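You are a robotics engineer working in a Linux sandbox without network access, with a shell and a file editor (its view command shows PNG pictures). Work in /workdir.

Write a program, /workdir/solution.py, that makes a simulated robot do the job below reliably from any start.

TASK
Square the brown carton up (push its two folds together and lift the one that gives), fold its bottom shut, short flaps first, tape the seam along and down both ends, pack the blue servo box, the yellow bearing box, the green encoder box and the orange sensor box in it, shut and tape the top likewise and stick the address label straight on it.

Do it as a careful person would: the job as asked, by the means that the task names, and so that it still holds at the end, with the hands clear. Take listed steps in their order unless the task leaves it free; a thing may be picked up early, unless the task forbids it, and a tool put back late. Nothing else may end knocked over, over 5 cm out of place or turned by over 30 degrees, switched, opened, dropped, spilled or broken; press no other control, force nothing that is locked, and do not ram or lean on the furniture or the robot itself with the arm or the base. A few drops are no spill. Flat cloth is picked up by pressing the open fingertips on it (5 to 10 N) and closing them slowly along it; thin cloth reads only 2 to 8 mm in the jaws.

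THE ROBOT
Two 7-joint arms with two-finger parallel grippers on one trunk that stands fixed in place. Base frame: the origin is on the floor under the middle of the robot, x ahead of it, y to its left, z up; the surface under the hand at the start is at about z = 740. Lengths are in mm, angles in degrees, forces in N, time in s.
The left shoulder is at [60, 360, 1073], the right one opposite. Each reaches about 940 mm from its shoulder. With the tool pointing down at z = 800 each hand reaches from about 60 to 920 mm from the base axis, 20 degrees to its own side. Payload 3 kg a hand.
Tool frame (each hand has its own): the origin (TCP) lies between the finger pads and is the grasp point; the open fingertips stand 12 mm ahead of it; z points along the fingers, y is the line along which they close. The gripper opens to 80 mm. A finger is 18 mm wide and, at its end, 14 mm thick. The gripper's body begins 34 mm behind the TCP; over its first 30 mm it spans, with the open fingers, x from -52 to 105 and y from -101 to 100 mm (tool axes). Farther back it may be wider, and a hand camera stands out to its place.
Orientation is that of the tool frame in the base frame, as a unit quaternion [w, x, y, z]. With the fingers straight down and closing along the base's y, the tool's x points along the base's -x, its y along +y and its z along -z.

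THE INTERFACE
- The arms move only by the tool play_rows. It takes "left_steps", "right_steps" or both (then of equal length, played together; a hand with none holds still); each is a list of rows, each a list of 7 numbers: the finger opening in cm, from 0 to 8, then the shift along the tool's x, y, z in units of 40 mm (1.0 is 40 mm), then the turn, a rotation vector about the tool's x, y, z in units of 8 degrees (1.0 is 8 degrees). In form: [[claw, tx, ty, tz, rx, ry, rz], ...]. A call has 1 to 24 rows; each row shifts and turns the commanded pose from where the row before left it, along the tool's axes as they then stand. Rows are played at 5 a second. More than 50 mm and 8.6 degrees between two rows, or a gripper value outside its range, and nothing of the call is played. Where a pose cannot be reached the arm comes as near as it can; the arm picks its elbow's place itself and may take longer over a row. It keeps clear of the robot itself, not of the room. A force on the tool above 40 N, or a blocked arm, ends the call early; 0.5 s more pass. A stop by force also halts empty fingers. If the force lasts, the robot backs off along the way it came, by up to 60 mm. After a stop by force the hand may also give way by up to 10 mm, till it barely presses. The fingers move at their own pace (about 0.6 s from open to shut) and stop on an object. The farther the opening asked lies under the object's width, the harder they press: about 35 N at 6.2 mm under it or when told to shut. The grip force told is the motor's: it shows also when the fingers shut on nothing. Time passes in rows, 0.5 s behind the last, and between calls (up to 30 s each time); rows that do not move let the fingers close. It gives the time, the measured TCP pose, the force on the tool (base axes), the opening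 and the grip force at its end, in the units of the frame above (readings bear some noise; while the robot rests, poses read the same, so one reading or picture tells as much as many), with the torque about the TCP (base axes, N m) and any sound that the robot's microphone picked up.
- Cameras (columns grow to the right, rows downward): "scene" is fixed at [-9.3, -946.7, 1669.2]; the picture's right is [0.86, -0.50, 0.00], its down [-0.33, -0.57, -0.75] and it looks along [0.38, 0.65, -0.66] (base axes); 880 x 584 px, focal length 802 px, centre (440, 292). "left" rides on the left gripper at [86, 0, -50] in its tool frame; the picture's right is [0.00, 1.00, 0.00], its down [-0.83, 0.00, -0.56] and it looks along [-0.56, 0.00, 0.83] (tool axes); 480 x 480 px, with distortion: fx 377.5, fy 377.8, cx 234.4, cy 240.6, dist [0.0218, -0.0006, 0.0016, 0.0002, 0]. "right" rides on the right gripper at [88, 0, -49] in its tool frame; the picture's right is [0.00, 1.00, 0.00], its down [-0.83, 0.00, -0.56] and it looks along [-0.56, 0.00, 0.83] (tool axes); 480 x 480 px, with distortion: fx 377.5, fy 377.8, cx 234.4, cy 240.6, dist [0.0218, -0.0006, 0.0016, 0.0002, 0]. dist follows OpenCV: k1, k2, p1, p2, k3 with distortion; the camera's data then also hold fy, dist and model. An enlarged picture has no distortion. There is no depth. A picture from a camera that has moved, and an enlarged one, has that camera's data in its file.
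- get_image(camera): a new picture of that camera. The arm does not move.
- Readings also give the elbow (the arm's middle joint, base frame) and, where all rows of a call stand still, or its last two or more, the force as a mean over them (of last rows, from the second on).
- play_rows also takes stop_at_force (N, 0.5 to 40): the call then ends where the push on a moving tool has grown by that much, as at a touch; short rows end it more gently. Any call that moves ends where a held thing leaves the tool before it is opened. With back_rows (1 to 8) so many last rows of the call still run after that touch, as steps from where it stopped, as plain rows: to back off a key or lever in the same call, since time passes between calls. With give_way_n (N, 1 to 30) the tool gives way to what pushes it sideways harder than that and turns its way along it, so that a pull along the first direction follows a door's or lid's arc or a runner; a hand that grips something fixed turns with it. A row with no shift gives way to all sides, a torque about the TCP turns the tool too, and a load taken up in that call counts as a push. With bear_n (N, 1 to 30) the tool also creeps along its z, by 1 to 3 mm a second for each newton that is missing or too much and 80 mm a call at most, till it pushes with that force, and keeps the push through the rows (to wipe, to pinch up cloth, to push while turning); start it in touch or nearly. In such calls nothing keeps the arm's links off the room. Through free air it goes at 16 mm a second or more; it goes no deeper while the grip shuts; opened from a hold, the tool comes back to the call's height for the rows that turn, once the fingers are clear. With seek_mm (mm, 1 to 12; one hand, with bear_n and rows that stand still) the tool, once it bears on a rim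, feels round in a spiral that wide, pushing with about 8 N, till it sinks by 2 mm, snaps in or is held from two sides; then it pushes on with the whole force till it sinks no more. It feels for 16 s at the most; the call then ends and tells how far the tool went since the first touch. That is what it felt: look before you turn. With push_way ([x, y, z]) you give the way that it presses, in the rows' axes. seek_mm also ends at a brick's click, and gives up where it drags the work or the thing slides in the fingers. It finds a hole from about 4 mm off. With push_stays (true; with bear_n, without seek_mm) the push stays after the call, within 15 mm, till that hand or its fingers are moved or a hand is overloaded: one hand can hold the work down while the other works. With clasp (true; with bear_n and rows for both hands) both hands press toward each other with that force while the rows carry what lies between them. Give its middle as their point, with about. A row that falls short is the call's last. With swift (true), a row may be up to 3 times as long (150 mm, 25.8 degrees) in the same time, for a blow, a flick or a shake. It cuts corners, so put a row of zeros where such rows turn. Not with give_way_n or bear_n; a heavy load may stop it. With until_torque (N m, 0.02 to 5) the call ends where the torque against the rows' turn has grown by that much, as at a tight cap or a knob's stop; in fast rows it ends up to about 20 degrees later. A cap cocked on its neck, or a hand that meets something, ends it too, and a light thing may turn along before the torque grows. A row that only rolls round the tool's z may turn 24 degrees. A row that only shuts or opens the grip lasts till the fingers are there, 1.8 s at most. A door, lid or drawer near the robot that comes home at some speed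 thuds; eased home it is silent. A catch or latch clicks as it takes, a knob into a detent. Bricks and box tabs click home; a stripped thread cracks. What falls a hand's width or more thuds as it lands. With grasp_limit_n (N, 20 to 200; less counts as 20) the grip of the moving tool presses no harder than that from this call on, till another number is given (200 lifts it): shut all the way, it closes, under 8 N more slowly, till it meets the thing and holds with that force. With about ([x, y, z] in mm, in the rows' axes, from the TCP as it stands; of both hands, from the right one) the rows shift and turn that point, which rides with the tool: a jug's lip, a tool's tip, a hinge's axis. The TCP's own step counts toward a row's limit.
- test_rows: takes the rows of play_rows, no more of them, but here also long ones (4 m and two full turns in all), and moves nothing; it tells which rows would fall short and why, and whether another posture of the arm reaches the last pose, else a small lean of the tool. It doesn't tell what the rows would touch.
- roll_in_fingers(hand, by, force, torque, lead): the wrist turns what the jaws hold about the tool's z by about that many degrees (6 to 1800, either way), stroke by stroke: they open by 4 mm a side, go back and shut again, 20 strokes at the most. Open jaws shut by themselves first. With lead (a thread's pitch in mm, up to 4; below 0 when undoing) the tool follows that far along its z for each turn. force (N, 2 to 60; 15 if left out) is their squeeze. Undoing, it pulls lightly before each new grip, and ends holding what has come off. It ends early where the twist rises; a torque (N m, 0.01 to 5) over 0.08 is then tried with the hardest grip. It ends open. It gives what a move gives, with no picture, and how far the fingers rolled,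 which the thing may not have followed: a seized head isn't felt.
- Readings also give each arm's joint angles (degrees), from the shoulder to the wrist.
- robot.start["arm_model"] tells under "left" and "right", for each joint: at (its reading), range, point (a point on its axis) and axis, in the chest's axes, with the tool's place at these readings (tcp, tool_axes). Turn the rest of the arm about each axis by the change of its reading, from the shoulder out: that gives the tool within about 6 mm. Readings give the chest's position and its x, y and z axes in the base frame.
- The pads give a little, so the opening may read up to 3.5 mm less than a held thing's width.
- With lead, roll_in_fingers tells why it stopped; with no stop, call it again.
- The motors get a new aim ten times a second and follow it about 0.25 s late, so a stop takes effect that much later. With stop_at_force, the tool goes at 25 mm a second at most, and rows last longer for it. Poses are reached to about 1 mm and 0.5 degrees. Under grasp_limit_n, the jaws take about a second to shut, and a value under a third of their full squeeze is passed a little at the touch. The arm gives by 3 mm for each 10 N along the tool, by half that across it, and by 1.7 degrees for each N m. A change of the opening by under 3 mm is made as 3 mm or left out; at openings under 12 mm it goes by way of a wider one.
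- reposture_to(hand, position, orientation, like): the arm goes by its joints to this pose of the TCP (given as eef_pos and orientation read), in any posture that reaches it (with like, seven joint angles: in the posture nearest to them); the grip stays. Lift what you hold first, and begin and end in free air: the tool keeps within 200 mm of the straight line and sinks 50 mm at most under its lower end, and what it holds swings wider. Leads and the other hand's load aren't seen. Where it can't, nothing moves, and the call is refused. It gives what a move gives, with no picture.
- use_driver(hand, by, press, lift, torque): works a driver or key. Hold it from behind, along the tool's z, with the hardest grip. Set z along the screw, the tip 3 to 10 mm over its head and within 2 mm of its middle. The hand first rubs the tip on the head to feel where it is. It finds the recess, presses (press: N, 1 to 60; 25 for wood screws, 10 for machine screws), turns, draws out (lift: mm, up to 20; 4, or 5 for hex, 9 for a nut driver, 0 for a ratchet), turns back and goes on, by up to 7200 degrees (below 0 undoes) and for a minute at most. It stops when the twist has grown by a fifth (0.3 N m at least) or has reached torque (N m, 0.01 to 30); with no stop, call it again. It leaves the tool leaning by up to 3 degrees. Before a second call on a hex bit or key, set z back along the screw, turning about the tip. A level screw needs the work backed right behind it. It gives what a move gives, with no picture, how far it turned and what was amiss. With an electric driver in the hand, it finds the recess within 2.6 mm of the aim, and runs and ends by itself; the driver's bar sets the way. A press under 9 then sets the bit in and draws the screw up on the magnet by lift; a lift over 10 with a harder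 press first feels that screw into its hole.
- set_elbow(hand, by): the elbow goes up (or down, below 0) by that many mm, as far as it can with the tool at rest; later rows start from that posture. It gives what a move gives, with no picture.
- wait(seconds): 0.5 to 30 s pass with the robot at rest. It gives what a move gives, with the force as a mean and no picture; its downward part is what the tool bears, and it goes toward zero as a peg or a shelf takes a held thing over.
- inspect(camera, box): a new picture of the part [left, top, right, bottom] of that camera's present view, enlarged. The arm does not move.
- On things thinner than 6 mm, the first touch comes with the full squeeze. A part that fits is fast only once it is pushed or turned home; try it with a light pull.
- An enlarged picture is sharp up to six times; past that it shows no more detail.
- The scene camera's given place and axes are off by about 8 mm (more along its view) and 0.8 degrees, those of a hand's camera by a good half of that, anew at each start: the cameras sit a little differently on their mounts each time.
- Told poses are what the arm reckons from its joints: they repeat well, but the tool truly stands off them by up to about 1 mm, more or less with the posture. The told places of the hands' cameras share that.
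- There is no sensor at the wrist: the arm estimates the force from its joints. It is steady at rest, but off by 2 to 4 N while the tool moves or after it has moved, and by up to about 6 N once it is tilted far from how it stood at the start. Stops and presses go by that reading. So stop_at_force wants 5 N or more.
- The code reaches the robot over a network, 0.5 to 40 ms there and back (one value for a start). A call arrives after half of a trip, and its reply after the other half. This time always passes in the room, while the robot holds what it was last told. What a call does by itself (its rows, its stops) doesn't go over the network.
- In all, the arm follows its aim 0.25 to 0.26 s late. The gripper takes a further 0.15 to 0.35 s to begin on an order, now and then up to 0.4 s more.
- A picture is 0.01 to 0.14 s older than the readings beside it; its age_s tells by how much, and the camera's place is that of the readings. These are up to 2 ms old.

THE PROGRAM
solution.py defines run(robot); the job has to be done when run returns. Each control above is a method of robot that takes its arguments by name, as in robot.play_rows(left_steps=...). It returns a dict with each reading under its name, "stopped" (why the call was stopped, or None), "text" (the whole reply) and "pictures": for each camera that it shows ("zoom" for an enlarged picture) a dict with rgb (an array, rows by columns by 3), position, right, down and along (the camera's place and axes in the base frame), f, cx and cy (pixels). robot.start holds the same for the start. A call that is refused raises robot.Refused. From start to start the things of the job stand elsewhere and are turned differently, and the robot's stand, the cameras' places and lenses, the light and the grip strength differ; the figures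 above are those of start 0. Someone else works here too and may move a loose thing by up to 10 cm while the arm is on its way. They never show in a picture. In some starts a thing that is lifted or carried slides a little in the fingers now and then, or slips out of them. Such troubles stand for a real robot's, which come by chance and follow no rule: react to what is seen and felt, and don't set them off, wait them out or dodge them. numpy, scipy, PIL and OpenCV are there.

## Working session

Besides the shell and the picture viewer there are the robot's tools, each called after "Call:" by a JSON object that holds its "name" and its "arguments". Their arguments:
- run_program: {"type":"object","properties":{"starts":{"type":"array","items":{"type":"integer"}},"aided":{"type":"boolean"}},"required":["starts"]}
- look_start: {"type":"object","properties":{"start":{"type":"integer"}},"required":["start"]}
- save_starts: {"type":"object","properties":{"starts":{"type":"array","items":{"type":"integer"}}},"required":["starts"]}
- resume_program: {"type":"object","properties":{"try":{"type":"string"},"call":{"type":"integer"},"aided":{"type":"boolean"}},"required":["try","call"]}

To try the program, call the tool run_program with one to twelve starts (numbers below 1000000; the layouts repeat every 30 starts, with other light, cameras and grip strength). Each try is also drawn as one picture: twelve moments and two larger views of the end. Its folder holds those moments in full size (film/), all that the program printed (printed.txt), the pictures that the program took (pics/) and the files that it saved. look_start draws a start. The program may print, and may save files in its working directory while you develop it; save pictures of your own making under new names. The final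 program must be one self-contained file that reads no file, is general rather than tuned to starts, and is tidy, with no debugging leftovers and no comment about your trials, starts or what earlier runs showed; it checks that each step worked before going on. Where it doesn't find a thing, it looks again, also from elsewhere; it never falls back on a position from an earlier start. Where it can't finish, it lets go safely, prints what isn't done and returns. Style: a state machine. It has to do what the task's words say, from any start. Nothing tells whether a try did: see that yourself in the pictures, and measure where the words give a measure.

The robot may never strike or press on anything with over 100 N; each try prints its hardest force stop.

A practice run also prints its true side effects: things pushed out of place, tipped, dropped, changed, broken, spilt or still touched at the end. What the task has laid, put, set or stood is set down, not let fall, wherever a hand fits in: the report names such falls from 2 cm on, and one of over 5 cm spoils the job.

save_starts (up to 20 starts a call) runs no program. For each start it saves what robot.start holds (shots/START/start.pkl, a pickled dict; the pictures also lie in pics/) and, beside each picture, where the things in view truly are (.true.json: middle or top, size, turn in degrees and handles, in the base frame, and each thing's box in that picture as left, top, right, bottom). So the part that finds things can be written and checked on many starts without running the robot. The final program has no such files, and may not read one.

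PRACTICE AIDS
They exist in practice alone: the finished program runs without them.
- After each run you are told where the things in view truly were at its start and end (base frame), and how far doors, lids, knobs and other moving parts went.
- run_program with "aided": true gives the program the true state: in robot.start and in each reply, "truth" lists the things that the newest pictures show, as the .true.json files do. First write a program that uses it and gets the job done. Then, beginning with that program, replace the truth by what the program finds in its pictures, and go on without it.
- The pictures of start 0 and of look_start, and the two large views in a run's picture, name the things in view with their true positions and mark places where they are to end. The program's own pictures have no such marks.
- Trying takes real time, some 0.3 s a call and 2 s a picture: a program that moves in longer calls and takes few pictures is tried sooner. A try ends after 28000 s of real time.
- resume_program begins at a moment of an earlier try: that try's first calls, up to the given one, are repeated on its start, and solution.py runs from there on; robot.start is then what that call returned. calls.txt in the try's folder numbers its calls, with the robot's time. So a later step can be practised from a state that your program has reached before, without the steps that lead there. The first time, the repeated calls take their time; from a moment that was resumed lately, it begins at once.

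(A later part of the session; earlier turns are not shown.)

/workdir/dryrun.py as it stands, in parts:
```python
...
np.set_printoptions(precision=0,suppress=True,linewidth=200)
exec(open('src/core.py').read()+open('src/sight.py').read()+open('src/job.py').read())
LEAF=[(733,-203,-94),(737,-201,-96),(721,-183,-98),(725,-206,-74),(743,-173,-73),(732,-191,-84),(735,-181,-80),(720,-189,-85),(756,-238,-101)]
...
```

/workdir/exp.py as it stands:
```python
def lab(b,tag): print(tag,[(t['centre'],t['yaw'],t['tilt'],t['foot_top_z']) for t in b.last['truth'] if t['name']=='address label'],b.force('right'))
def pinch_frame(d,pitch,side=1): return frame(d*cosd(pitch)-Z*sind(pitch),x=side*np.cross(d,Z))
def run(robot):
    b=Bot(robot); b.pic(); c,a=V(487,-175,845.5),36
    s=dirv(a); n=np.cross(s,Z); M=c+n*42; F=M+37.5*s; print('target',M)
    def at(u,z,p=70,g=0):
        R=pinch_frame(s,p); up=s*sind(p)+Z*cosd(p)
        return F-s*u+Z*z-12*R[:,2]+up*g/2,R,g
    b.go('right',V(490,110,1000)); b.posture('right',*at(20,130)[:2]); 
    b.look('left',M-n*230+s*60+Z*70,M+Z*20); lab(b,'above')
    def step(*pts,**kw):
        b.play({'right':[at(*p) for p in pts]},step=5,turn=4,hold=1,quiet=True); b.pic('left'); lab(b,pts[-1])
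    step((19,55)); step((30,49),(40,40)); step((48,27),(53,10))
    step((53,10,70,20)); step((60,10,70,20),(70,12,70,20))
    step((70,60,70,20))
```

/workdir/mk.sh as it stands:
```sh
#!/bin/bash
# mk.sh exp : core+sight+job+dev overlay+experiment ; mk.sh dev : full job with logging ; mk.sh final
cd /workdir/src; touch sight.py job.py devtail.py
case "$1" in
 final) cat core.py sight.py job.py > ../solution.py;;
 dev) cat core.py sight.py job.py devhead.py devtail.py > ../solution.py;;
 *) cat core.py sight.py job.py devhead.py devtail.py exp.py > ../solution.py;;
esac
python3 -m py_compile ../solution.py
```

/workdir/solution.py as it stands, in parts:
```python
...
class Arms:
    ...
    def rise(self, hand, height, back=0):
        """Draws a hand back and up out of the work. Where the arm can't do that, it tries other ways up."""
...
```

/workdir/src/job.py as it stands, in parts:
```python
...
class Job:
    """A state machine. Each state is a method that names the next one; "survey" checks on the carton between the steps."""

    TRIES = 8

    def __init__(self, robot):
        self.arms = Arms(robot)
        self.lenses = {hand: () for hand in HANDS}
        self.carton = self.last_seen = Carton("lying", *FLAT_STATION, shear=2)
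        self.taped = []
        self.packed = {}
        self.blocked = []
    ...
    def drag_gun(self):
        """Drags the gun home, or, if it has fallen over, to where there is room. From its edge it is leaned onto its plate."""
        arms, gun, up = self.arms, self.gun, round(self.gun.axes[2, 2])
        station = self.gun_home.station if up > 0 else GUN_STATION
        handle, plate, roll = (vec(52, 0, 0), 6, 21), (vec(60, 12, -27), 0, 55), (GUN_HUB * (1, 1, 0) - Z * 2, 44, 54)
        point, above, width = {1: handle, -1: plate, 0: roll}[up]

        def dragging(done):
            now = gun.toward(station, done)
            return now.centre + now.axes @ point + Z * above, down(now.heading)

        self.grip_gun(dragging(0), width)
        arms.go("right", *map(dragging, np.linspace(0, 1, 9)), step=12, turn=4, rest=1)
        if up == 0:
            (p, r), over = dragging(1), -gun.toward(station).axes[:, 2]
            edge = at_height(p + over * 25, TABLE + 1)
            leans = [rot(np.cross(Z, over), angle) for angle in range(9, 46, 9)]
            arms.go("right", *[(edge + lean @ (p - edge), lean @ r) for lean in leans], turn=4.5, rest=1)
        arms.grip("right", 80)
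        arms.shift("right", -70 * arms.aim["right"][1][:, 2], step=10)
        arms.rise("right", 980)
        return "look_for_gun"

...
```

```bash
cd /workdir && cat src/devhead.py src/devtail.py src/exp.py rs.py sq.py; ls runs | tail -20
```

```text
# ======== DEV overlay (logging, dumps) ========
import builtins, pickle, time, traceback
np.set_printoptions(precision=1,suppress=True,linewidth=200)
def log(*a):
    with open('log.txt','a') as f: builtins.print(*a,file=f)
DEV=dict(n=0,tag='',truth={},calls=0,verbose=True)
def note_truth(r):
    if r.get('truth'):
        DEV['truth']={t['name'].replace('brown carton ',''):t for t in r['truth']}
def flapstate():
    t=DEV['truth']
    return ' '.join(''.join(w[0] for w in n.split())+'=%g'%t[n]['now'] for n in sorted(t) if 'now' in t[n] and abs(t[n]['now'])>.5)
_play,_settle,_grip=Arms.play,Arms.settle,Arms.grip
def _line(s,hs,what):
    note_truth(s.reply)
    for k in s.reply:
        if 'joints allow' not in k and not k.startswith(('left_','right_','chest','hardest')) and k not in('clock','stopped','text','pictures','truth','stops so far'): log('  ??',k,str(s.reply[k])[:200])
    if s.reply['stopped']: log('  stopped:',s.reply['stopped'][:200])
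    fr=traceback.extract_stack()[:-2]
    who=[f for f in fr if f.name not in('go','both','shift','play','<lambda>')][-1]
    for h in hs:
        p,R=s.pose(h)
        log('%.1f'%s.reply['clock'],'%s:%d'%(who.name,who.lineno),what+h[0],np.round(s.aim[h][0]).astype(int),'e',p-s.aim[h][0],'F',s.force(h),'op',s.opening(h),*(['gf',s.reply[h+'_gripper_force']] if what=='G' else []),'q',np.round(s.reply[h+'_joint angles']).astype(int).tolist())
def play(s,paths,*a,**k):
    try: return _play(s,paths,*a,**k)
    finally: _line(s,paths,'')
def settle(s,h,*a,**k):
    try: return _settle(s,h,*a,**k)
    finally: _line(s,[h],'S')
def grip(s,h,*a,**k):
    try: return _grip(s,h,*a,**k)
    finally: _line(s,[h],'G')
def picture(s,hand):
    r=s.robot.get_image(camera=hand); pic=r['pictures'][hand]; note_truth(r)
    DEV['n']+=1
    meta={k:v for k,v in pic.items() if k!='rgb'}
    with open('v%03d.pkl'%DEV['n'],'wb') as f:
        pickle.dump(dict(meta=meta,png=cv2.imencode('.png',pic['rgb'])[1].tobytes(),hand=hand,tag=DEV['tag'],truth=r.get('truth'),pose=s.pose(hand),opening=s.opening(hand),other=s.pose([h for h in HANDS if h!=hand][0])),f)
    return pic
Arms.play,Arms.settle,Arms.grip,Arms.picture=play,settle,grip,picture

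class Counting:
    def __init__(s,robot): s.robot=robot; s.start=robot.start; s.Refused=robot.Refused
    def __getattr__(s,name):
        f=getattr(s.robot,name)
        def call(**k):
            try: r=f(**k)
            except s.robot.Refused as e: log('  REFUSED',name,str(e)[:200]); raise
            DEV['calls']+=1
            if 'left_eef_pos' in r: DEV['moved']=DEV['calls']
            return r
        return call
_view=Job.view
def view(s,hand):
    v=_view(s,hand); v.T=dict(DEV['truth']); v.n=DEV['n']; return v
Job.view=view
def freeze(v):
    if isinstance(v,(Carton,Solid)): return ('@'+type(v).__name__,dict(v.__dict__))
    if isinstance(v,dict): return {k:freeze(x) for k,x in v.items()}
    if isinstance(v,(list,tuple)): return type(v)(freeze(x) for x in v)
    return v
def thaw(v):
    if isinstance(v,tuple) and len(v)==2 and isinstance(v[0],str) and v[0][0]=='@': return globals()[v[0][1:]](**v[1])
    if isinstance(v,dict): return {k:thaw(x) for k,x in v.items()}
    if isinstance(v,(list,tuple)): return type(v)(thaw(x) for x in v)
    return v
class StopHere(Exception): pass
_step=Job.step
def step(s,state):
    DEV['tag']='calib' if state=='calibrate' else state; DEV['k']=DEV.get('k',0)+1; DEV['job']=s
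    log('== #%d'%DEV['k'],state,'t=%.0f'%s.arms.reply['clock'],'call',DEV.get('moved',0),'cpu %.0f'%time.process_time())
    with open('state%03d.pkl'%DEV['k'],'wb') as f: pickle.dump(dict(job={k:freeze(v) for k,v in s.__dict__.items() if k!='arms'},state=state,aim=s.arms.aim,jaws=s.arms.jaws,call=DEV.get('moved',0),n=DEV['n'],k=DEV['k'],model=s.arms.model,chest=s.arms.chest),f)
    stop=globals().get('STOP_AT')
    if stop and eval(stop,dict(globals(),s=s,state=state,k=DEV['k'])): raise StopHere
    if state=='recover':
        DEV['recovers']=DEV.get('recovers',0)+1
        if DEV['recovers']>globals().get('MAX_RECOVER',99): s.view('left'); s.view('right'); raise StopHere
    return _step(s,state)
Job.step=step
def print(*a): builtins.print(*a); log('  PRINT',*a)
def run(robot):
    robot=Counting(robot); state='calibrate'
    if 'RESUME' in globals():
        import base64
        d=pickle.loads(base64.b64decode(RESUME)); robot.start=dict(robot.start,arm_model=d['model']); robot.start['chest position']=d['chest']
    job=Job(robot)
    if 'RESUME' in globals():
        job.__dict__.update({k:thaw(v) for k,v in d['job'].items()})
        job.arms.aim,job.arms.jaws=d['aim'],d['jaws']; DEV.update(calls=d['call'],moved=d['call'],n=d['n'],k=d['k']-1); state=globals().get('FORCE_STATE',d['state'])
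    try: globals().get('experiment',Job.run)(job,state)
    except StopHere: pass
def merged(views):
    T={}
    for v in views: T.update(v.T)
    return T
def true_carton(T,guess):
    P=lambda n: vec(*T[n]['pivot'])
    parts={n:t for n,t in T.items() if 'pivot' in t}
    k=T.get('brown carton')
    for end,stance in (('bottom','bottom up'),('top','upright')):
        fl={n.split()[0]:t for n,t in parts.items() if end+' flap' in n}
        zc=Carton(stance,0,0,0).centre[2]
        if ({'front','back'}<=set(fl) or {'left','right'}<=set(fl)) and all(abs(t['pivot'][2]-zc-49)<9 for t in fl.values()):
            pv={n:at_height(t['pivot'],0) for n,t in fl.items()}
            if 'front' in fl and 'back' in fl: c=(pv['front']+pv['back'])/2; h=heading_of(pv['front']-pv['back'])+90
            if 'left' in fl and 'right' in fl: c=(pv['left']+pv['right'])/2; h=heading_of(pv['left']-pv['right'])
            h=wrap(h-45,180)+45; ang=[90.]*4
            for n,t in fl.items():
                d=pv[n]-c; ang[int(np.argmax([d@way(h),-d@way(h),d@way(h+90),-d@way(h+90)]))]=t['now']
            return Carton(stance,c[0],c[1],h,90,tuple(ang))
    if 'right wall' in parts and abs(T['right wall']['axis'][2])<.2:
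        w=-vec(*T['right wall']['axis']); u=np.cross(w,Z); sh=T['right wall']['now']
        if abs(P('right wall')[2]-743)<6 and abs(wrap(heading_of(u)+90))<50:
            if sh<10 and 'back wall' in T: u=unit(at_height(P('back wall')-P('right wall'),0))
            c=P('right wall')+unit(u)*(80*cosd(sh)-110); return Carton('lying',c[0],c[1],heading_of(u),sh)
    if k and abs(k['centre'][2]-854)<6:
        w=[n for n in parts if n.endswith('wall')]; a=vec(*T[w[0]]['axis']); h=wrap(heading_of(a),180); kc=vec(*k['centre']); n=way(h+90)
        c=kc+n*82*np.sign((vec(*T[w[0]]['centre'])-kc)@n); return Carton('on end',c[0],c[1],h)
    log('  no truth',{n:(t.get('pivot'),t.get('now')) for n,t in parts.items()},k)
def fmt(c): return c and '%s %.1f %.1f h%.1f s%.0f %s'%(c.stance,c.x,c.y,c.heading,c.shear,np.round(c.flaps).astype(int).tolist())
def fs(b): return b and '%s h%.1f tilt %.0f'%(b.centre,b.heading,math.degrees(math.acos(min(1,abs(b.axes[2]).max()))))
def ft(T,name):
    t=[v for n,v in T.items() if n.startswith(name)]
    return t and '%s h%s tilt %s'%(t[0]['centre'],t[0].get('yaw'),t[0].get('tilt'))
_find_carton=find_carton
def find_carton(views,guesses):
    T=merged(views); t0=time.process_time()
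    try: t=true_carton(T,guesses[0]) if T else None
    except Exception as e: t=None
    with open('c%03d.pkl'%views[-1].n,'wb') as f: pickle.dump(dict(views=[v.n for v in views],guesses=[g.__dict__ for g in guesses],truth=t and t.__dict__),f)
    seen=_find_carton(views,guesses)
    log('  CARTON v%d'%views[-1].n,'seen',fmt(seen),'%.2f'%evidence([Outlines(v) for v in views],seen.shape())[1] if seen else '','| true',fmt(t),'| %.0fs'%(time.process_time()-t0))
    return seen
_find_gun,_find_box,_find_label,_closely,_taped=find_gun,find_box,find_label,Job.look_closely,taped_places
def share(views,b): return '%.2f'%evidence([Outlines(v) for v in views],b.shape())[1] if b else ''
def find_gun(vs):
    view=vs[-1]; g=_find_gun(vs); t=view.T.get('red tape gun')
    log('  GUN v%d'%view.n,fs(g),share(vs,g),'| true',t and (vec(*t['centre'])-88*way(t['yaw'])-17.5*way(t['yaw']+90),t['yaw'],t['tilt'])); return g
_fallen=find_fallen_gun
def find_fallen_gun(vs):
    g=_fallen(vs); t=merged(vs).get('red tape gun')
    log('  FALLEN v%d'%vs[-1].n,fs(g),g and g.axes[2],share(vs,g),'| true',t and (t['handles'],t['yaw'],t['tilt'])); return g
def find_box(outlines,name):
    b=_find_box(outlines,name); vs=[o.view for o in outlines]
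    log('  BOX v%d'%vs[-1].n,name,fs(b),share(vs,b),'| true',ft(merged(vs),name)); return b
def find_label(vs,*a):
    b=_find_label(vs,*a); log('  LABEL v%d'%vs[-1].n,fs(b),share(vs,b),'| true',ft(merged(vs),'address label')); return b
_best_solid=best_solid
def best_solid(*a,**k):
    DEV['best']=_best_solid(*a,**k); return DEV['best']
def look_closely(s,thing,*a,**k):
    try: return _closely(s,thing,*a,**k)
    finally: log('  CLOSE v%d'%DEV['n'],fs(thing),'->',fs(DEV['best']))
Job.look_closely=look_closely
def taped_places(view,carton,places):
    r=_taped(view,carton,places); log('  TAPE v%d'%view.n,''.join('#' if x else '.' for x in r)); return r
def experiment(job,state):
    a=job.arms; job.gun=None
    for h in (200,120,60,160,200,None):
        state='look_for_gun'; seq=[]
        while state!='tape' and len(seq)<12:
            seq.append(state); state=job.step(state)
            if state=='survey': state='look_for_gun'
        print('SEQ',seq)
        if state!='tape': break
        if h is None: job.run('tape') if False else job.step('tape'); job.step('return_gun'); job.step('survey'); job.step('check_tape'); break
        gun=job.gun_home
        a.go('right',job.at_gun(gun,60,200),job.at_gun(gun,60,h),step=30)
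        a.grip('right',27); job.holding=None; a.wait(2)
        job.step('recover'); job.look('right',vec(450,-560,1150),vec(480,-520,770),100)
        t=DEV['truth'].get('red tape gun'); print('DROP',h,t and (t['centre'],t['yaw'],t['tilt']))
# rs.py run k [STOP_AT] [FORCE_STATE]: build a dev solution that resumes at state #k of a run
import sys,glob,pickle,base64,os,subprocess
d=glob.glob('/workdir/runs/'+sys.argv[1]+'*')[0]; raw=open(d+'/state%03d.pkl'%int(sys.argv[2]),'rb').read(); st=pickle.loads(raw)
subprocess.run(['/workdir/mk.sh',os.environ.get('MK','dev')])
with open('/workdir/solution.py','a') as f:
    f.write('\nRESUME=%r\n'%base64.b64encode(raw).decode())
    if len(sys.argv)>3 and sys.argv[3]: f.write('STOP_AT=%r\n'%sys.argv[3])
    if len(sys.argv)>4: f.write('FORCE_STATE=%r\n'%sys.argv[4])
print('try',os.path.basename(d),'call',st['call'],st['state'])
# sq.py RUN : states of each try beyond the usual ones
import re,glob,sys
from collections import Counter
USUAL=dict(calibrate=1,slide_flat=1,square=1,stand_bottom_up=1,fold_both_short_flaps=1,steer=2,fold_long_flaps=2,take_gun=2,tape=2,return_gun=2,check_tape=2,swing=1,stand_upright=2,spread_long_flaps=1,count_boxes=5,pick_box=4,stow_box=4,fold_short_flap=2,check_label=2,take_label=1,stick_label=1,recover=1,withdraw=1,survey=99)
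for d in sorted(glob.glob('runs/'+sys.argv[1]+'*')):
    L=open(d+'/log.txt').read().split('\n'); c=Counter(l.split()[2] for l in L if l.startswith('== #'))
    gf=[l.split(' gf ')[1].split()[0] for l in L if 'take_gun' in l and ' gf ' in l][:1]
    print(d[9:],'gf',*gf,' '.join('%s:%d'%(k,v) for k,v in c.items() if v>USUAL.get(k,0)),'| tape',' '.join('ok' if '#' in l and '.' not in l.split()[-1] else l.split()[-1] for l in L if l.startswith('  TAPE') and len(l.split()[-1])==8))
074_start46
074_start47
074_start48
074_start49
074_start50
074_start51
074_start52
074_start53
074_start54
074_start55
074_start56
075_start0
075_start15
075_start6
076_start0
076_start15
076_start6
076_start8
077_start45
078_start45
```

```bash
cd /workdir && python3 - <<'E'
s=open('src/job.py').read()
assert s.count('''        arms.rise("right", 980)
        return "look_for_gun"''')==2
s=s.replace('''        arms.rise("right", 980)
        return "look_for_gun"''','''        arms.rise("right", 980)
        return "survey"''')
s=s.replace("TRIES = 8","TRIES = 12")
open('src/job.py','w').write(s)
E
for f in core sight job; do cp src/$f.py old/${f}_079.py; done
./mk.sh final && wc solution.py
```

```text
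 1470  9298 74063 solution.py
```

Call:
{"name": "run_program", "arguments": {"starts": [120,121,122,123,124,125,126,127,128,129,130,131]}}

```text
start 120: the program ran to its end; ended at 1180 s after 549 calls; force stops 0; side effects: none; picture: runs/079_start120/film.png
truly, at the start (base frame, mm): blue servo box middle [450.0, 172.0, 769.0], turned -107.0 degrees; brown carton inside top [359.0, -162.0, 823.0], turned -86.0 degrees; yellow bearing box middle [423.0, 82.0, 763.0], turned -107.0 degrees; green encoder box middle [368.0, 197.0, 766.0], turned -107.0 degrees; orange sensor box middle [341.0, 107.0, 767.0], turned -107.0 degrees; address label middle [556.0, 138.0, 815.0], turned -76.0 degrees; label feeder middle [600.0, 149.0, 777.0], turned -76.0 degrees; carton leaflet middle [782.0, -168.0, 873.0], turned -86.0 degrees; brown carton back top flap middle [506.0, -311.0, 751.0], turned to 0.0 degrees (shut 90.0, open 0.0); brown carton right top flap middle [505.0, -342.0, 745.0], turned to -0.0 degrees (shut 90.0, open 0.0); brown carton front top flap middle [494.0, -152.0, 742.0], turned to 0.0 degrees (shut 90.0, open 0.0); brown carton left top flap middle [488.0, -122.0, 748.0], turned to 0.0 degrees (shut 90.0, open 0.0); brown carton back wall middle [415.0, -318.0, 751.0], turned to 178.0 degrees (shut 90.0, open 0.0); brown carton right wall middle [417.0, -349.0, 745.0], turned to 2.0 degrees (shut 90.0, open 0.0); brown carton left wall middle [401.0, -129.0, 748.0], turned to 2.0 degrees (shut 90.0, open 0.0); picking board middle [391.0, 143.0, 744.0], turned -107.0 degrees
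truly, at the end (base frame, mm): brown carton middle [384.0, -132.0, 792.0], turned 39.0 degrees; address label middle [471.0, -239.0, 845.0], turned 130.0 degrees; red tape gun middle [436.0, -517.0, 769.0], turned -2.0 degrees; green hose plug middle [406.0, 492.0, 756.0], turned 0.0 degrees; blue hose plug middle [365.0, 492.0, 756.0], turned 0.0 degrees; red hose plug middle [447.0, 492.0, 756.0], turned 0.0 degrees; yellow hose plug middle [324.0, 492.0, 756.0], turned 0.0 degrees; brown carton left top flap middle [381.0, -239.0, 839.0], turned to 90.9 degrees (shut 90.0, open 0.0); brown carton back top flap middle [463.0, -226.0, 843.0], turned to 90.2 degrees (shut 90.0, open 0.0); hose board middle [380.0, 720.0, 744.0], turned -90.0 degrees; brown carton left wall middle [350.0, -265.0, 792.0], turned to 88.9 degrees (shut 90.0, open 0.0); brown carton back wall middle [489.0, -257.0, 792.0], turned to 91.1 degrees (shut 90.0, open 0.0); air test panel middle [563.0, 720.0, 761.0], turned -90.0 degrees
truly, parts that move: brown carton back top flap turns from 90 (shut) to 0 (open) degrees: 0 at the start, -94 to 90.4 on the way, 90.2 at the end; brown carton right top flap turns from 90 (shut) to 0 (open) degrees: -0 at the start, -0.6 to 152.4 on the way, 90.6 at the end; brown carton front top flap turns from 90 (shut) to 0 (open) degrees: 0 at the start, -94 to 90.3 on the way, 90.3 at the end; brown carton left top flap turns from 90 (shut) to 0 (open) degrees: 0 at the start, 0 to 152.9 on the way, 90.9 at the end; brown carton back wall turns from 90 (shut) to 0 (open) degrees: 178 at the start, 45 to 178 on the way, 91.1 at the end; brown carton right wall turns from 90 (shut) to 0 (open) degrees: 2 at the start, 2 to 135 on the way, 88.9 at the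 end; brown carton left wall turns from 90 (shut) to 0 (open) degrees: 2 at the start, 2 to 135 on the way, 88.9 at the end; brown carton right bottom flap turns from 90 (shut) to 0 (open) degrees: -0 at the start, -0 to 152.8 on the way, 89.7 at the end
The carton is packed, taped and labelled.

start 121: the program ran to its end; ended at 1240 s after 588 calls; force stops 0; side effects: none; picture: runs/079_start121/film.png
truly, at the start (base frame, mm): blue servo box middle [455.0, 186.0, 769.0], turned -109.0 degrees; brown carton inside top [394.0, -100.0, 823.0], turned -112.0 degrees; yellow bearing box middle [424.0, 96.0, 763.0], turned -109.0 degrees; green encoder box middle [374.0, 214.0, 766.0], turned -109.0 degrees; orange sensor box middle [343.0, 124.0, 767.0], turned -109.0 degrees; address label middle [578.0, 95.0, 815.0], turned -78.0 degrees; label feeder middle [623.0, 104.0, 777.0], turned -78.0 degrees; picking board middle [395.0, 159.0, 744.0], turned -109.0 degrees; carton leaflet middle [759.0, -204.0, 873.0], turned -88.0 degrees; brown carton left top flap middle [528.0, -121.0, 748.0], turned to 0.0 degrees (shut 90.0, open 0.0); brown carton front top flap middle [520.0, -151.0, 742.0], turned to 0.0 degrees (shut 90.0, open 0.0); brown carton back top flap middle [461.0, -299.0, 751.0], turned to 0.0 degrees (shut 90.0, open 0.0); brown carton right top flap middle [447.0, -326.0, 745.0], turned to -0.0 degrees (shut 90.0, open 0.0); brown carton left wall middle [447.0, -89.0, 748.0], turned to 2.0 degrees (shut 90.0, open 0.0); red hose plug middle [447.0, 492.0, 756.0], turned 0.0 degrees; brown carton back wall middle [376.0, -265.0, 751.0], turned to 178.0 degrees (shut 90.0, open 0.0)
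truly, at the end (base frame, mm): brown carton middle [387.0, -136.0, 792.0], turned 39.0 degrees; address label middle [470.0, -238.0, 845.0], turned 129.0 degrees; red tape gun middle [426.0, -511.0, 769.0], turned 3.0 degrees; green hose plug middle [406.0, 492.0, 756.0], turned 0.0 degrees; blue hose plug middle [365.0, 492.0, 756.0], turned 0.0 degrees; red hose plug middle [447.0, 492.0, 756.0], turned 0.0 degrees; yellow hose plug middle [324.0, 492.0, 756.0], turned 0.0 degrees; brown carton left top flap middle [384.0, -242.0, 839.0], turned to 90.7 degrees (shut 90.0, open 0.0); brown carton back top flap middle [467.0, -229.0, 843.0], turned to 90.1 degrees (shut 90.0, open 0.0); hose board middle [380.0, 720.0, 744.0], turned -90.0 degrees; brown carton left wall middle [353.0, -269.0, 792.0], turned to 88.7 degrees (shut 90.0, open 0.0); brown carton back wall middle [493.0, -261.0, 792.0], turned to 91.3 degrees (shut 90.0, open 0.0); air test panel middle [563.0, 720.0, 761.0], turned -90.0 degrees; brown carton front top flap middle [413.0, -167.0, 843.0], turned to 90.3 degrees (shut 90.0, open 0.0)
truly, parts that move: brown carton left top flap turns from 90 (shut) to 0 (open) degrees: 0 at the start, 0 to 152.8 on the way, 90.7 at the end; brown carton front top flap turns from 90 (shut) to 0 (open) degrees: 0 at the start, -94 to 90.4 on the way, 90.3 at the end; brown carton back top flap turns from 90 (shut) to 0 (open) degrees: 0 at the start, -94.1 to 90.3 on the way, 90.1 at the end; brown carton right top flap turns from 90 (shut) to 0 (open) degrees: -0 at the start, -0 to 152.1 on the way, 90.4 at the end; brown carton left wall turns from 90 (shut) to 0 (open) degrees: 2 at the start, 2 to 135 on the way, 88.7 at the end; brown carton back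 wall turns from 90 (shut) to 0 (open) degrees: 178 at the start, 45 to 178 on the way, 91.3 at the end; brown carton right wall turns from 90 (shut) to 0 (open) degrees: 2 at the start, 2 to 135 on the way, 88.7 at the end; brown carton left bottom flap turns from 90 (shut) to 0 (open) degrees: 0 at the start, 0 to 150.5 on the way, 89.7 at the end
pick_box: stopped in row 4 (right hand): the held thing left the tool; the commanded pose is now the measured one
The carton is packed, taped and labelled.

start 122: the program ran to its end; ended at 1175 s after 549 calls; force stops 0; side effects: none; picture: runs/079_start122/film.png
truly, at the start (base frame, mm): brown carton middle [422.0, -109.0, 742.0], turned -102.0 degrees; blue servo box middle [434.0, 182.0, 769.0], turned -94.0 degrees; brown carton inside top [379.0, -100.0, 823.0], turned -102.0 degrees; yellow bearing box middle [427.0, 88.0, 763.0], turned -94.0 degrees; green encoder box middle [348.0, 189.0, 766.0], turned -94.0 degrees; orange sensor box middle [341.0, 94.0, 767.0], turned -94.0 degrees; address label middle [558.0, 108.0, 815.0], turned -100.0 degrees; brown carton back top flap middle [480.0, -284.0, 751.0], turned to 0.0 degrees (shut 90.0, open 0.0); carton leaflet middle [753.0, -222.0, 873.0], turned -101.0 degrees; brown carton back wall middle [390.0, -265.0, 751.0], turned to 178.0 degrees (shut 90.0, open 0.0); brown carton front top flap middle [512.0, -127.0, 742.0], turned to 0.0 degrees (shut 90.0, open 0.0); brown carton left top flap middle [514.0, -97.0, 748.0], turned to 0.0 degrees (shut 90.0, open 0.0); label feeder middle [603.0, 100.0, 777.0], turned -100.0 degrees; brown carton left wall middle [428.0, -79.0, 748.0], turned to 2.0 degrees (shut 90.0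, open 0.0); brown carton back bottom flap middle [301.0, -247.0, 751.0], turned to 0.0 degrees (shut 90.0, open 0.0); brown carton front bottom flap middle [333.0, -90.0, 742.0], turned to 0.0 degrees (shut 90.0, open 0.0)
truly, at the end (base frame, mm): brown carton middle [390.0, -133.0, 792.0], turned 39.0 degrees; address label middle [473.0, -236.0, 845.0], turned 129.0 degrees; red tape gun middle [436.0, -547.0, 769.0], turned -13.0 degrees; brown carton left top flap middle [387.0, -242.0, 839.0], turned to 90.8 degrees (shut 90.0, open 0.0); brown carton back top flap middle [468.0, -228.0, 843.0], turned to 90.2 degrees (shut 90.0, open 0.0); brown carton left wall middle [355.0, -267.0, 792.0], turned to 89.9 degrees (shut 90.0, open 0.0); brown carton back wall middle [494.0, -260.0, 792.0], turned to 90.1 degrees (shut 90.0, open 0.0)
truly, parts that move: brown carton back top flap turns from 90 (shut) to 0 (open) degrees: 0 at the start, -94 to 90.3 on the way, 90.2 at the end; brown carton back wall turns from 90 (shut) to 0 (open) degrees: 178 at the start, 45 to 178 on the way, 90.1 at the end; brown carton front top flap turns from 90 (shut) to 0 (open) degrees: 0 at the start, -93.5 to 90.3 on the way, 90.3 at the end; brown carton left top flap turns from 90 (shut) to 0 (open) degrees: 0 at the start, 0 to 153.1 on the way, 90.8 at the end; brown carton left wall turns from 90 (shut) to 0 (open) degrees: 2 at the start, 2 to 135 on the way, 89.9 at the end; brown carton back bottom flap turns from 90 (shut) to 0 (open) degrees: 0 at the start, 0 to 90.4 on the way, 90 at the end; brown carton front bottom flap turns from 90 (shut) to 0 (open) degrees: 0 at the start, 0 to 90.4 on the way, 90 at the end; brown carton left bottom flap turns from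 90 (shut) to 0 (open) degrees: 0 at the start, 0 to 152.3 on the way, 89.7 at the end
The carton is packed, taped and labelled.

start 123: the program ran to its end; ended at 1317 s after 621 calls; force stops 0; side effects: none; picture: runs/079_start123/film.png
truly, at the start (base frame, mm): blue servo box middle [427.0, 158.0, 769.0], turned -92.0 degrees; brown carton inside top [424.0, -148.0, 823.0], turned -76.0 degrees; yellow bearing box middle [423.0, 63.0, 763.0], turned -92.0 degrees; green encoder box middle [341.0, 162.0, 766.0], turned -92.0 degrees; orange sensor box middle [338.0, 67.0, 767.0], turned -92.0 degrees; address label middle [533.0, 117.0, 815.0], turned -97.0 degrees; brown carton back wall middle [506.0, -292.0, 751.0], turned to 178.0 degrees (shut 90.0, open 0.0); brown carton right wall middle [513.0, -322.0, 745.0], turned to 2.0 degrees (shut 90.0, open 0.0); brown carton back bottom flap middle [417.0, -315.0, 751.0], turned to 0.0 degrees (shut 90.0, open 0.0); brown carton back top flap middle [594.0, -270.0, 751.0], turned to 0.0 degrees (shut 90.0, open 0.0); brown carton right bottom flap middle [428.0, -343.0, 745.0], turned to -0.0 degrees (shut 90.0, open 0.0); label feeder middle [578.0, 112.0, 777.0], turned -97.0 degrees; brown carton right top flap middle [598.0, -301.0, 745.0], turned to -0.0 degrees (shut 90.0, open 0.0); brown carton left wall middle [460.0, -108.0, 748.0], turned to 2.0 degrees (shut 90.0, open 0.0); brown carton front bottom flap middle [378.0, -160.0, 742.0], turned to 0.0 degrees (shut 90.0, open 0.0); brown carton front top flap middle [556.0, -115.0, 742.0], turned to 0.0 degrees (shut 90.0, open 0.0)
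truly, at the end (base frame, mm): brown carton middle [390.0, -134.0, 792.0], turned 40.0 degrees; address label middle [476.0, -237.0, 845.0], turned 130.0 degrees; red tape gun middle [457.0, -524.0, 769.0], turned 10.0 degrees; blue hose plug middle [365.0, 492.0, 756.0], turned 0.0 degrees; yellow hose plug middle [324.0, 492.0, 756.0], turned 0.0 degrees; brown carton left top flap middle [389.0, -242.0, 837.0], turned to 93.6 degrees (shut 90.0, open 0.0); brown carton back top flap middle [470.0, -227.0, 843.0], turned to 90.2 degrees (shut 90.0, open 0.0); hose board middle [380.0, 720.0, 744.0], turned -90.0 degrees; brown carton left wall middle [358.0, -269.0, 792.0], turned to 89.7 degrees (shut 90.0, open 0.0); brown carton back wall middle [496.0, -258.0, 792.0], turned to 90.3 degrees (shut 90.0, open 0.0); air test panel middle [563.0, 720.0, 761.0], turned -90.0 degrees
truly, parts that move: brown carton back wall turns from 90 (shut) to 0 (open) degrees: 178 at the start, 45 to 178 on the way, 90.3 at the end; brown carton right wall turns from 90 (shut) to 0 (open) degrees: 2 at the start, 2 to 135 on the way, 89.7 at the end; brown carton back bottom flap turns from 90 (shut) to 0 (open) degrees: 0 at the start, 0 to 90.3 on the way, 90 at the end; brown carton back top flap turns from 90 (shut) to 0 (open) degrees: 0 at the start, -94 to 90.4 on the way, 90.2 at the end; brown carton right bottom flap turns from 90 (shut) to 0 (open) degrees: -0 at the start, -0 to 152.2 on the way, 89.7 at the end; brown carton right top flap turns from 90 (shut) to 0 (open) degrees: -0 at the start, -0 to 152.1 on the way, 91 at the end; brown carton left wall turns from 90 (shut) to 0 (open) degrees: 2 at the start, 2 to 135 on the way, 89.7 at the end; brown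 carton front bottom flap turns from 90 (shut) to 0 (open) degrees: 0 at the start, 0 to 90.3 on the way, 90 at the end
stow_box: stopped in row 4 (right hand): the held thing left the tool; the commanded pose is now the measured one
take_gun: stopped in row 6 (right hand): the held thing left the tool; the commanded pose is now the measured one
The carton is packed, taped and labelled.

start 124: the program ran to its end; ended at 1471 s after 703 calls; force stops 0; side effects: none; picture: runs/079_start124/film.png
truly, at the start (base frame, mm): blue servo box middle [421.0, 180.0, 769.0], turned -83.0 degrees; brown carton inside top [358.0, -110.0, 823.0], turned -102.0 degrees; yellow bearing box middle [433.0, 86.0, 763.0], turned -83.0 degrees; green encoder box middle [336.0, 169.0, 766.0], turned -83.0 degrees; orange sensor box middle [348.0, 75.0, 767.0], turned -83.0 degrees; address label middle [549.0, 120.0, 815.0], turned -112.0 degrees; label feeder middle [591.0, 103.0, 777.0], turned -112.0 degrees; brown carton front top flap middle [491.0, -139.0, 742.0], turned to 0.0 degrees (shut 90.0, open 0.0); brown carton left top flap middle [494.0, -109.0, 748.0], turned to 0.0 degrees (shut 90.0, open 0.0); brown carton back top flap middle [458.0, -295.0, 751.0], turned to 0.0 degrees (shut 90.0, open 0.0); brown carton right top flap middle [447.0, -324.0, 745.0], turned to -0.0 degrees (shut 90.0, open 0.0); carton leaflet middle [790.0, -194.0, 873.0], turned -91.0 degrees; brown carton left wall middle [408.0, -90.0, 748.0], turned to 2.0 degrees (shut 90.0, open 0.0); brown carton back wall middle [368.0, -276.0, 751.0], turned to 178.0 degrees (shut 90.0, open 0.0); brown carton right wall middle [362.0, -306.0, 745.0], turned to 2.0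 degrees (shut 90.0, open 0.0); picking board middle [379.0, 129.0, 744.0], turned -83.0 degrees
truly, at the end (base frame, mm): brown carton middle [387.0, -134.0, 792.0], turned 39.0 degrees; address label middle [458.0, -247.0, 845.0], turned 131.0 degrees; red tape gun middle [445.0, -551.0, 769.0], turned -5.0 degrees; blue hose plug middle [365.0, 492.0, 756.0], turned 0.0 degrees; yellow hose plug middle [324.0, 492.0, 756.0], turned 0.0 degrees; brown carton left top flap middle [384.0, -241.0, 839.0], turned to 90.0 degrees (shut 90.0, open 0.0); brown carton back top flap middle [467.0, -228.0, 843.0], turned to 90.1 degrees (shut 90.0, open 0.0); hose board middle [380.0, 720.0, 744.0], turned -90.0 degrees; brown carton left wall middle [353.0, -267.0, 792.0], turned to 88.8 degrees (shut 90.0, open 0.0); brown carton back wall middle [492.0, -260.0, 792.0], turned to 91.2 degrees (shut 90.0, open 0.0)
truly, parts that move: brown carton front top flap turns from 90 (shut) to 0 (open) degrees: 0 at the start, -93.2 to 90.3 on the way, 90.3 at the end; brown carton left top flap turns from 90 (shut) to 0 (open) degrees: 0 at the start, 0 to 147 on the way, 90 at the end; brown carton back top flap turns from 90 (shut) to 0 (open) degrees: 0 at the start, -94.2 to 90.3 on the way, 90.1 at the end; brown carton right top flap turns from 90 (shut) to 0 (open) degrees: -0 at the start, -0.4 to 148.4 on the way, 90 at the end; brown carton left wall turns from 90 (shut) to 0 (open) degrees: 2 at the start, 2 to 135 on the way, 88.8 at the end; brown carton back wall turns from 90 (shut) to 0 (open) degrees: 178 at the start, 45 to 178 on the way, 91.2 at the end; brown carton right wall turns from 90 (shut) to 0 (open) degrees: 2 at the start, 2 to 135 on the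 way, 88.8 at the end; brown carton left bottom flap turns from 90 (shut) to 0 (open) degrees: 0 at the start, 0 to 149.2 on the way, 89.7 at the end
pick_box: it is no longer where it was seen
pick_box: stopped in row 5 (right hand): the held thing left the tool; the commanded pose is now the measured one
take_gun: stopped in row 10 (right hand): the held thing left the tool; the commanded pose is now the measured one
The carton is packed, taped and labelled.

start 125: the program ran to its end; ended at 1186 s after 549 calls; force stops 0; side effects: none; picture: runs/079_start125/film.png
truly, at the start (base frame, mm): blue servo box middle [415.0, 184.0, 769.0], turned -88.0 degrees; brown carton inside top [383.0, -134.0, 823.0], turned -73.0 degrees; yellow bearing box middle [417.0, 89.0, 763.0], turned -88.0 degrees; green encoder box middle [329.0, 182.0, 766.0], turned -88.0 degrees; orange sensor box middle [331.0, 87.0, 767.0], turned -88.0 degrees; address label middle [583.0, 156.0, 815.0], turned -111.0 degrees; carton leaflet middle [733.0, -203.0, 873.0], turned -94.0 degrees; brown carton back top flap middle [561.0, -246.0, 751.0], turned to -0.0 degrees (shut 90.0, open 0.0); brown carton right top flap middle [566.0, -276.0, 745.0], turned to -0.0 degrees (shut 90.0, open 0.0); brown carton back wall middle [473.0, -273.0, 751.0], turned to 178.0 degrees (shut 90.0, open 0.0); brown carton right wall middle [483.0, -302.0, 745.0], turned to 2.0 degrees (shut 90.0, open 0.0); label feeder middle [626.0, 140.0, 777.0], turned -111.0 degrees; brown carton front top flap middle [513.0, -93.0, 742.0], turned to 0.0 degrees (shut 90.0, open 0.0); brown carton left top flap middle [500.0, -66.0, 748.0], turned to 0.0 degrees (shut 90.0, open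 0.0); brown carton back bottom flap middle [386.0, -300.0, 751.0], turned to 0.0 degrees (shut 90.0, open 0.0); brown carton right bottom flap middle [399.0, -328.0, 745.0], turned to -0.0 degrees (shut 90.0, open 0.0)
truly, at the end (base frame, mm): brown carton middle [385.0, -133.0, 792.0], turned 39.0 degrees; address label middle [470.0, -239.0, 845.0], turned 129.0 degrees; red tape gun middle [461.0, -547.0, 769.0], turned 4.0 degrees; green hose plug middle [406.0, 492.0, 756.0], turned 0.0 degrees; blue hose plug middle [365.0, 492.0, 756.0], turned 0.0 degrees; red hose plug middle [447.0, 492.0, 756.0], turned 0.0 degrees; yellow hose plug middle [324.0, 492.0, 756.0], turned 0.0 degrees; brown carton left top flap middle [382.0, -241.0, 838.0], turned to 91.3 degrees (shut 90.0, open 0.0); brown carton back top flap middle [464.0, -227.0, 843.0], turned to 90.3 degrees (shut 90.0, open 0.0); hose board middle [380.0, 720.0, 744.0], turned -90.0 degrees; brown carton left wall middle [351.0, -267.0, 792.0], turned to 89.5 degrees (shut 90.0, open 0.0); brown carton back wall middle [490.0, -259.0, 792.0], turned to 90.5 degrees (shut 90.0, open 0.0); air test panel middle [563.0, 720.0, 761.0], turned -90.0 degrees
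truly, parts that move: brown carton back top flap turns from 90 (shut) to 0 (open) degrees: -0 at the start, -94.3 to 90.4 on the way, 90.3 at the end; brown carton right top flap turns from 90 (shut) to 0 (open) degrees: -0 at the start, -0.4 to 154.3 on the way, 91.7 at the end; brown carton back wall turns from 90 (shut) to 0 (open) degrees: 178 at the start, 45 to 178 on the way, 90.5 at the end; brown carton right wall turns from 90 (shut) to 0 (open) degrees: 2 at the start, 2 to 135 on the way, 89.5 at the end; brown carton front top flap turns from 90 (shut) to 0 (open) degrees: 0 at the start, -94.2 to 90.4 on the way, 90.4 at the end; brown carton left top flap turns from 90 (shut) to 0 (open) degrees: 0 at the start, 0 to 153.4 on the way, 91.3 at the end; brown carton back bottom flap turns from 90 (shut) to 0 (open) degrees: 0 at the start, 0 to 90.4 on the way, 90 at the end; brown carton right bottom flap turns from 90 (shut) to 0 (open) degrees: -0 at the start, -0 to 153.4 on the way, 89.7 at the end
The carton is packed, taped and labelled.

start 126: the program ran to its end; ended at 1184 s after 549 calls; force stops 1, the hardest at 40 N; side effects: none; picture: runs/079_start126/film.png
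truly, at the start (base frame, mm): brown carton middle [391.0, -178.0, 742.0], turned -99.0 degrees; blue servo box middle [423.0, 151.0, 769.0], turned -94.0 degrees; brown carton inside top [347.0, -171.0, 823.0], turned -99.0 degrees; yellow bearing box middle [416.0, 56.0, 763.0], turned -94.0 degrees; green encoder box middle [338.0, 158.0, 766.0], turned -94.0 degrees; orange sensor box middle [330.0, 63.0, 767.0], turned -94.0 degrees; address label middle [529.0, 131.0, 815.0], turned -106.0 degrees; carton leaflet middle [770.0, -219.0, 873.0], turned -83.0 degrees; label feeder middle [573.0, 119.0, 777.0], turned -106.0 degrees; brown carton back top flap middle [456.0, -350.0, 751.0], turned to 0.0 degrees (shut 90.0, open 0.0); brown carton front top flap middle [481.0, -192.0, 742.0], turned to 0.0 degrees (shut 90.0, open 0.0); brown carton left top flap middle [482.0, -162.0, 748.0], turned to 0.0 degrees (shut 90.0, open 0.0); brown carton back wall middle [366.0, -336.0, 751.0], turned to 178.0 degrees (shut 90.0, open 0.0); brown carton left wall middle [396.0, -148.0, 748.0], turned to 2.0 degrees (shut 90.0, open 0.0); red tape gun middle [437.0, -563.0, 769.0], turned 21.0 degrees; picking board middle [372.0, 110.0, 744.0], turned -94.0 degrees
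truly, at the end (base frame, mm): brown carton middle [387.0, -133.0, 792.0], turned 40.0 degrees; address label middle [473.0, -238.0, 845.0], turned 130.0 degrees; red tape gun middle [436.0, -562.0, 769.0], turned 22.0 degrees; brown carton left top flap middle [385.0, -241.0, 839.0], turned to 90.0 degrees (shut 90.0, open 0.0); brown carton back top flap middle [466.0, -227.0, 843.0], turned to 90.2 degrees (shut 90.0, open 0.0); brown carton left wall middle [354.0, -267.0, 792.0], turned to 89.9 degrees (shut 90.0, open 0.0); brown carton back wall middle [492.0, -259.0, 792.0], turned to 90.1 degrees (shut 90.0, open 0.0)
truly, parts that move: brown carton back top flap turns from 90 (shut) to 0 (open) degrees: 0 at the start, -93.8 to 90.3 on the way, 90.2 at the end; brown carton front top flap turns from 90 (shut) to 0 (open) degrees: 0 at the start, -94 to 90.3 on the way, 90.3 at the end; brown carton left top flap turns from 90 (shut) to 0 (open) degrees: 0 at the start, 0 to 151.1 on the way, 90 at the end; brown carton back wall turns from 90 (shut) to 0 (open) degrees: 178 at the start, 45 to 178 on the way, 90.1 at the end; brown carton left wall turns from 90 (shut) to 0 (open) degrees: 2 at the start, 2 to 135 on the way, 89.9 at the end; brown carton back bottom flap turns from 90 (shut) to 0 (open) degrees: 0 at the start, -0.4 to 90.3 on the way, 90 at the end; brown carton left bottom flap turns from 90 (shut) to 0 (open) degrees: 0 at the start, 0 to 149.9 on the way, 89.7 at the end; brown carton front bottom flap turns from 90 (shut) to 0 (open) degrees: 0 at the start, 0 to 90.3 on the way, 90 at the end
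The carton is packed, taped and labelled.

start 127: the program ran to its end; ended at 1186 s after 549 calls; force stops 0; side effects: none; picture: runs/079_start127/film.png
truly, at the start (base frame, mm): blue servo box middle [447.0, 189.0, 769.0], turned -89.0 degrees; brown carton inside top [364.0, -157.0, 823.0], turned -97.0 degrees; yellow bearing box middle [449.0, 94.0, 763.0], turned -89.0 degrees; green encoder box middle [361.0, 187.0, 766.0], turned -89.0 degrees; orange sensor box middle [363.0, 92.0, 767.0], turned -89.0 degrees; address label middle [568.0, 114.0, 815.0], turned -68.0 degrees; label feeder middle [610.0, 131.0, 777.0], turned -68.0 degrees; carton leaflet middle [737.0, -201.0, 873.0], turned -96.0 degrees; brown carton back top flap middle [480.0, -332.0, 751.0], turned to 0.0 degrees (shut 90.0, open 0.0); brown carton right top flap middle [473.0, -362.0, 745.0], turned to -0.0 degrees (shut 90.0, open 0.0); picking board middle [400.0, 143.0, 744.0], turned -89.0 degrees; brown carton front top flap middle [499.0, -174.0, 742.0], turned to 0.0 degrees (shut 90.0, open 0.0); brown carton back wall middle [389.0, -321.0, 751.0], turned to 178.0 degrees (shut 90.0, open 0.0); red tape gun middle [439.0, -541.0, 769.0], turned 16.0 degrees; brown carton right wall middle [386.0, -352.0, 745.0], turned to 2.0 degrees (shut 90.0, open 0.0); brown carton left top flap middle [499.0, -143.0, 748.0], turned to 0.0 degrees (shut 90.0, open 0.0)
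truly, at the end (base frame, mm): brown carton middle [386.0, -132.0, 792.0], turned 39.0 degrees; address label middle [472.0, -239.0, 845.0], turned 129.0 degrees; red tape gun middle [440.0, -542.0, 769.0], turned 16.0 degrees; green hose plug middle [406.0, 492.0, 756.0], turned 0.0 degrees; blue hose plug middle [365.0, 492.0, 756.0], turned 0.0 degrees; red hose plug middle [447.0, 492.0, 756.0], turned 0.0 degrees; yellow hose plug middle [324.0, 492.0, 756.0], turned 0.0 degrees; brown carton left top flap middle [383.0, -240.0, 838.0], turned to 91.5 degrees (shut 90.0, open 0.0); brown carton back top flap middle [465.0, -227.0, 843.0], turned to 90.3 degrees (shut 90.0, open 0.0); hose board middle [380.0, 720.0, 744.0], turned -90.0 degrees; brown carton left wall middle [352.0, -266.0, 792.0], turned to 89.5 degrees (shut 90.0, open 0.0); brown carton back wall middle [490.0, -259.0, 792.0], turned to 90.5 degrees (shut 90.0, open 0.0); air test panel middle [563.0, 720.0, 761.0], turned -90.0 degrees
truly, parts that move: brown carton back top flap turns from 90 (shut) to 0 (open) degrees: 0 at the start, -93.8 to 90.4 on the way, 90.3 at the end; brown carton right top flap turns from 90 (shut) to 0 (open) degrees: -0 at the start, -0.3 to 154.7 on the way, 92 at the end; brown carton front top flap turns from 90 (shut) to 0 (open) degrees: 0 at the start, -93.8 to 90.4 on the way, 90.4 at the end; brown carton back wall turns from 90 (shut) to 0 (open) degrees: 178 at the start, 45 to 178 on the way, 90.5 at the end; brown carton right wall turns from 90 (shut) to 0 (open) degrees: 2 at the start, 2 to 135 on the way, 89.5 at the end; brown carton left top flap turns from 90 (shut) to 0 (open) degrees: 0 at the start, 0 to 153.4 on the way, 91.5 at the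 end; brown carton left wall turns from 90 (shut) to 0 (open) degrees: 2 at the start, 2 to 135 on the way, 89.5 at the end; brown carton left bottom flap turns from 90 (shut) to 0 (open) degrees: 0 at the start, 0 to 151.8 on the way, 89.7 at the end
The carton is packed, taped and labelled.

start 128: the program ran to its end; ended at 1327 s after 629 calls; force stops 0; side effects: none; picture: runs/079_start128/film.png
truly, at the start (base frame, mm): blue servo box middle [415.0, 177.0, 769.0], turned -86.0 degrees; brown carton inside top [369.0, -138.0, 823.0], turned -84.0 degrees; yellow bearing box middle [422.0, 82.0, 763.0], turned -86.0 degrees; green encoder box middle [329.0, 170.0, 766.0], turned -86.0 degrees; orange sensor box middle [336.0, 76.0, 767.0], turned -86.0 degrees; address label middle [547.0, 119.0, 815.0], turned -107.0 degrees; brown carton back top flap middle [522.0, -282.0, 751.0], turned to 0.0 degrees (shut 90.0, open 0.0); brown carton back wall middle [431.0, -292.0, 751.0], turned to 178.0 degrees (shut 90.0, open 0.0); label feeder middle [590.0, 106.0, 777.0], turned -107.0 degrees; brown carton right top flap middle [521.0, -313.0, 745.0], turned to -0.0 degrees (shut 90.0, open 0.0); brown carton right wall middle [435.0, -322.0, 745.0], turned to 2.0 degrees (shut 90.0, open 0.0); brown carton front top flap middle [505.0, -123.0, 742.0], turned to 0.0 degrees (shut 90.0, open 0.0); brown carton left top flap middle [497.0, -94.0, 748.0], turned to 0.0 degrees (shut 90.0, open 0.0); brown carton back bottom flap middle [340.0, -302.0, 751.0], turned to 0.0 degrees (shut 90.0, open 0.0); brown carton left wall middle [410.0, -103.0, 748.0], turned to 2.0 degrees (shut 90.0, open 0.0); brown carton right bottom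 flap middle [348.0, -332.0, 745.0], turned to -0.0 degrees (shut 90.0, open 0.0)
truly, at the end (base frame, mm): brown carton middle [386.0, -132.0, 792.0], turned 41.0 degrees; address label middle [472.0, -235.0, 845.0], turned 131.0 degrees; red tape gun middle [442.0, -549.0, 769.0], turned 14.0 degrees; green hose plug middle [406.0, 492.0, 756.0], turned 0.0 degrees; blue hose plug middle [365.0, 492.0, 756.0], turned 0.0 degrees; red hose plug middle [447.0, 492.0, 756.0], turned 0.0 degrees; yellow hose plug middle [324.0, 492.0, 756.0], turned 0.0 degrees; brown carton left top flap middle [386.0, -240.0, 837.0], turned to 93.2 degrees (shut 90.0, open 0.0); brown carton back top flap middle [468.0, -224.0, 843.0], turned to 90.3 degrees (shut 90.0, open 0.0); hose board middle [380.0, 720.0, 744.0], turned -90.0 degrees; brown carton left wall middle [355.0, -266.0, 792.0], turned to 89.3 degrees (shut 90.0, open 0.0); brown carton back wall middle [494.0, -255.0, 792.0], turned to 90.7 degrees (shut 90.0, open 0.0); air test panel middle [563.0, 720.0, 761.0], turned -90.0 degrees
truly, parts that move: brown carton back top flap turns from 90 (shut) to 0 (open) degrees: 0 at the start, -94.2 to 90.4 on the way, 90.3 at the end; brown carton back wall turns from 90 (shut) to 0 (open) degrees: 178 at the start, 45 to 178 on the way, 90.7 at the end; brown carton right top flap turns from 90 (shut) to 0 (open) degrees: -0 at the start, -0.1 to 152.5 on the way, 91.8 at the end; brown carton right wall turns from 90 (shut) to 0 (open) degrees: 2 at the start, 2 to 135 on the way, 89.3 at the end; brown carton front top flap turns from 90 (shut) to 0 (open) degrees: 0 at the start, -93.4 to 90.5 on the way, 90.4 at the end; brown carton left top flap turns from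 90 (shut) to 0 (open) degrees: 0 at the start, 0 to 156.7 on the way, 93.2 at the end; brown carton back bottom flap turns from 90 (shut) to 0 (open) degrees: 0 at the start, 0 to 90.4 on the way, 90 at the end; brown carton left wall turns from 90 (shut) to 0 (open) degrees: 2 at the start, 2 to 135 on the way, 89.3 at the end
pick_box: stopped in row 5 (right hand): the held thing left the tool; the commanded pose is now the measured one
pick_box: stopped in row 5 (right hand): the held thing left the tool; the commanded pose is now the measured one
The carton is packed, taped and labelled.

start 129: the program ran to its end; ended at 1167 s after 549 calls; force stops 0; side effects: none; picture: runs/079_start129/film.png
truly, at the start (base frame, mm): brown carton middle [441.0, -121.0, 742.0], turned -85.0 degrees; blue servo box middle [441.0, 183.0, 769.0], turned -86.0 degrees; brown carton inside top [397.0, -125.0, 823.0], turned -85.0 degrees; yellow bearing box middle [448.0, 88.0, 763.0], turned -86.0 degrees; green encoder box middle [355.0, 176.0, 766.0], turned -86.0 degrees; orange sensor box middle [362.0, 81.0, 767.0], turned -86.0 degrees; address label middle [558.0, 125.0, 815.0], turned -76.0 degrees; brown carton back top flap middle [546.0, -272.0, 751.0], turned to 0.0 degrees (shut 90.0, open 0.0); brown carton right top flap middle [545.0, -302.0, 745.0], turned to -0.0 degrees (shut 90.0, open 0.0); carton leaflet middle [721.0, -183.0, 873.0], turned -98.0 degrees; brown carton back wall middle [455.0, -280.0, 751.0], turned to 178.0 degrees (shut 90.0, open 0.0); brown carton right wall middle [458.0, -310.0, 745.0], turned to 2.0 degrees (shut 90.0, open 0.0); label feeder middle [602.0, 136.0, 777.0], turned -76.0 degrees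; picking board middle [396.0, 134.0, 744.0], turned -86.0 degrees; brown carton back bottom flap middle [364.0, -288.0, 751.0], turned to 0.0 degrees (shut 90.0, open 0.0); brown carton right bottom flap middle [371.0, -318.0, 745.0], turned to -0.0 degrees (shut 90.0, open 0.0)
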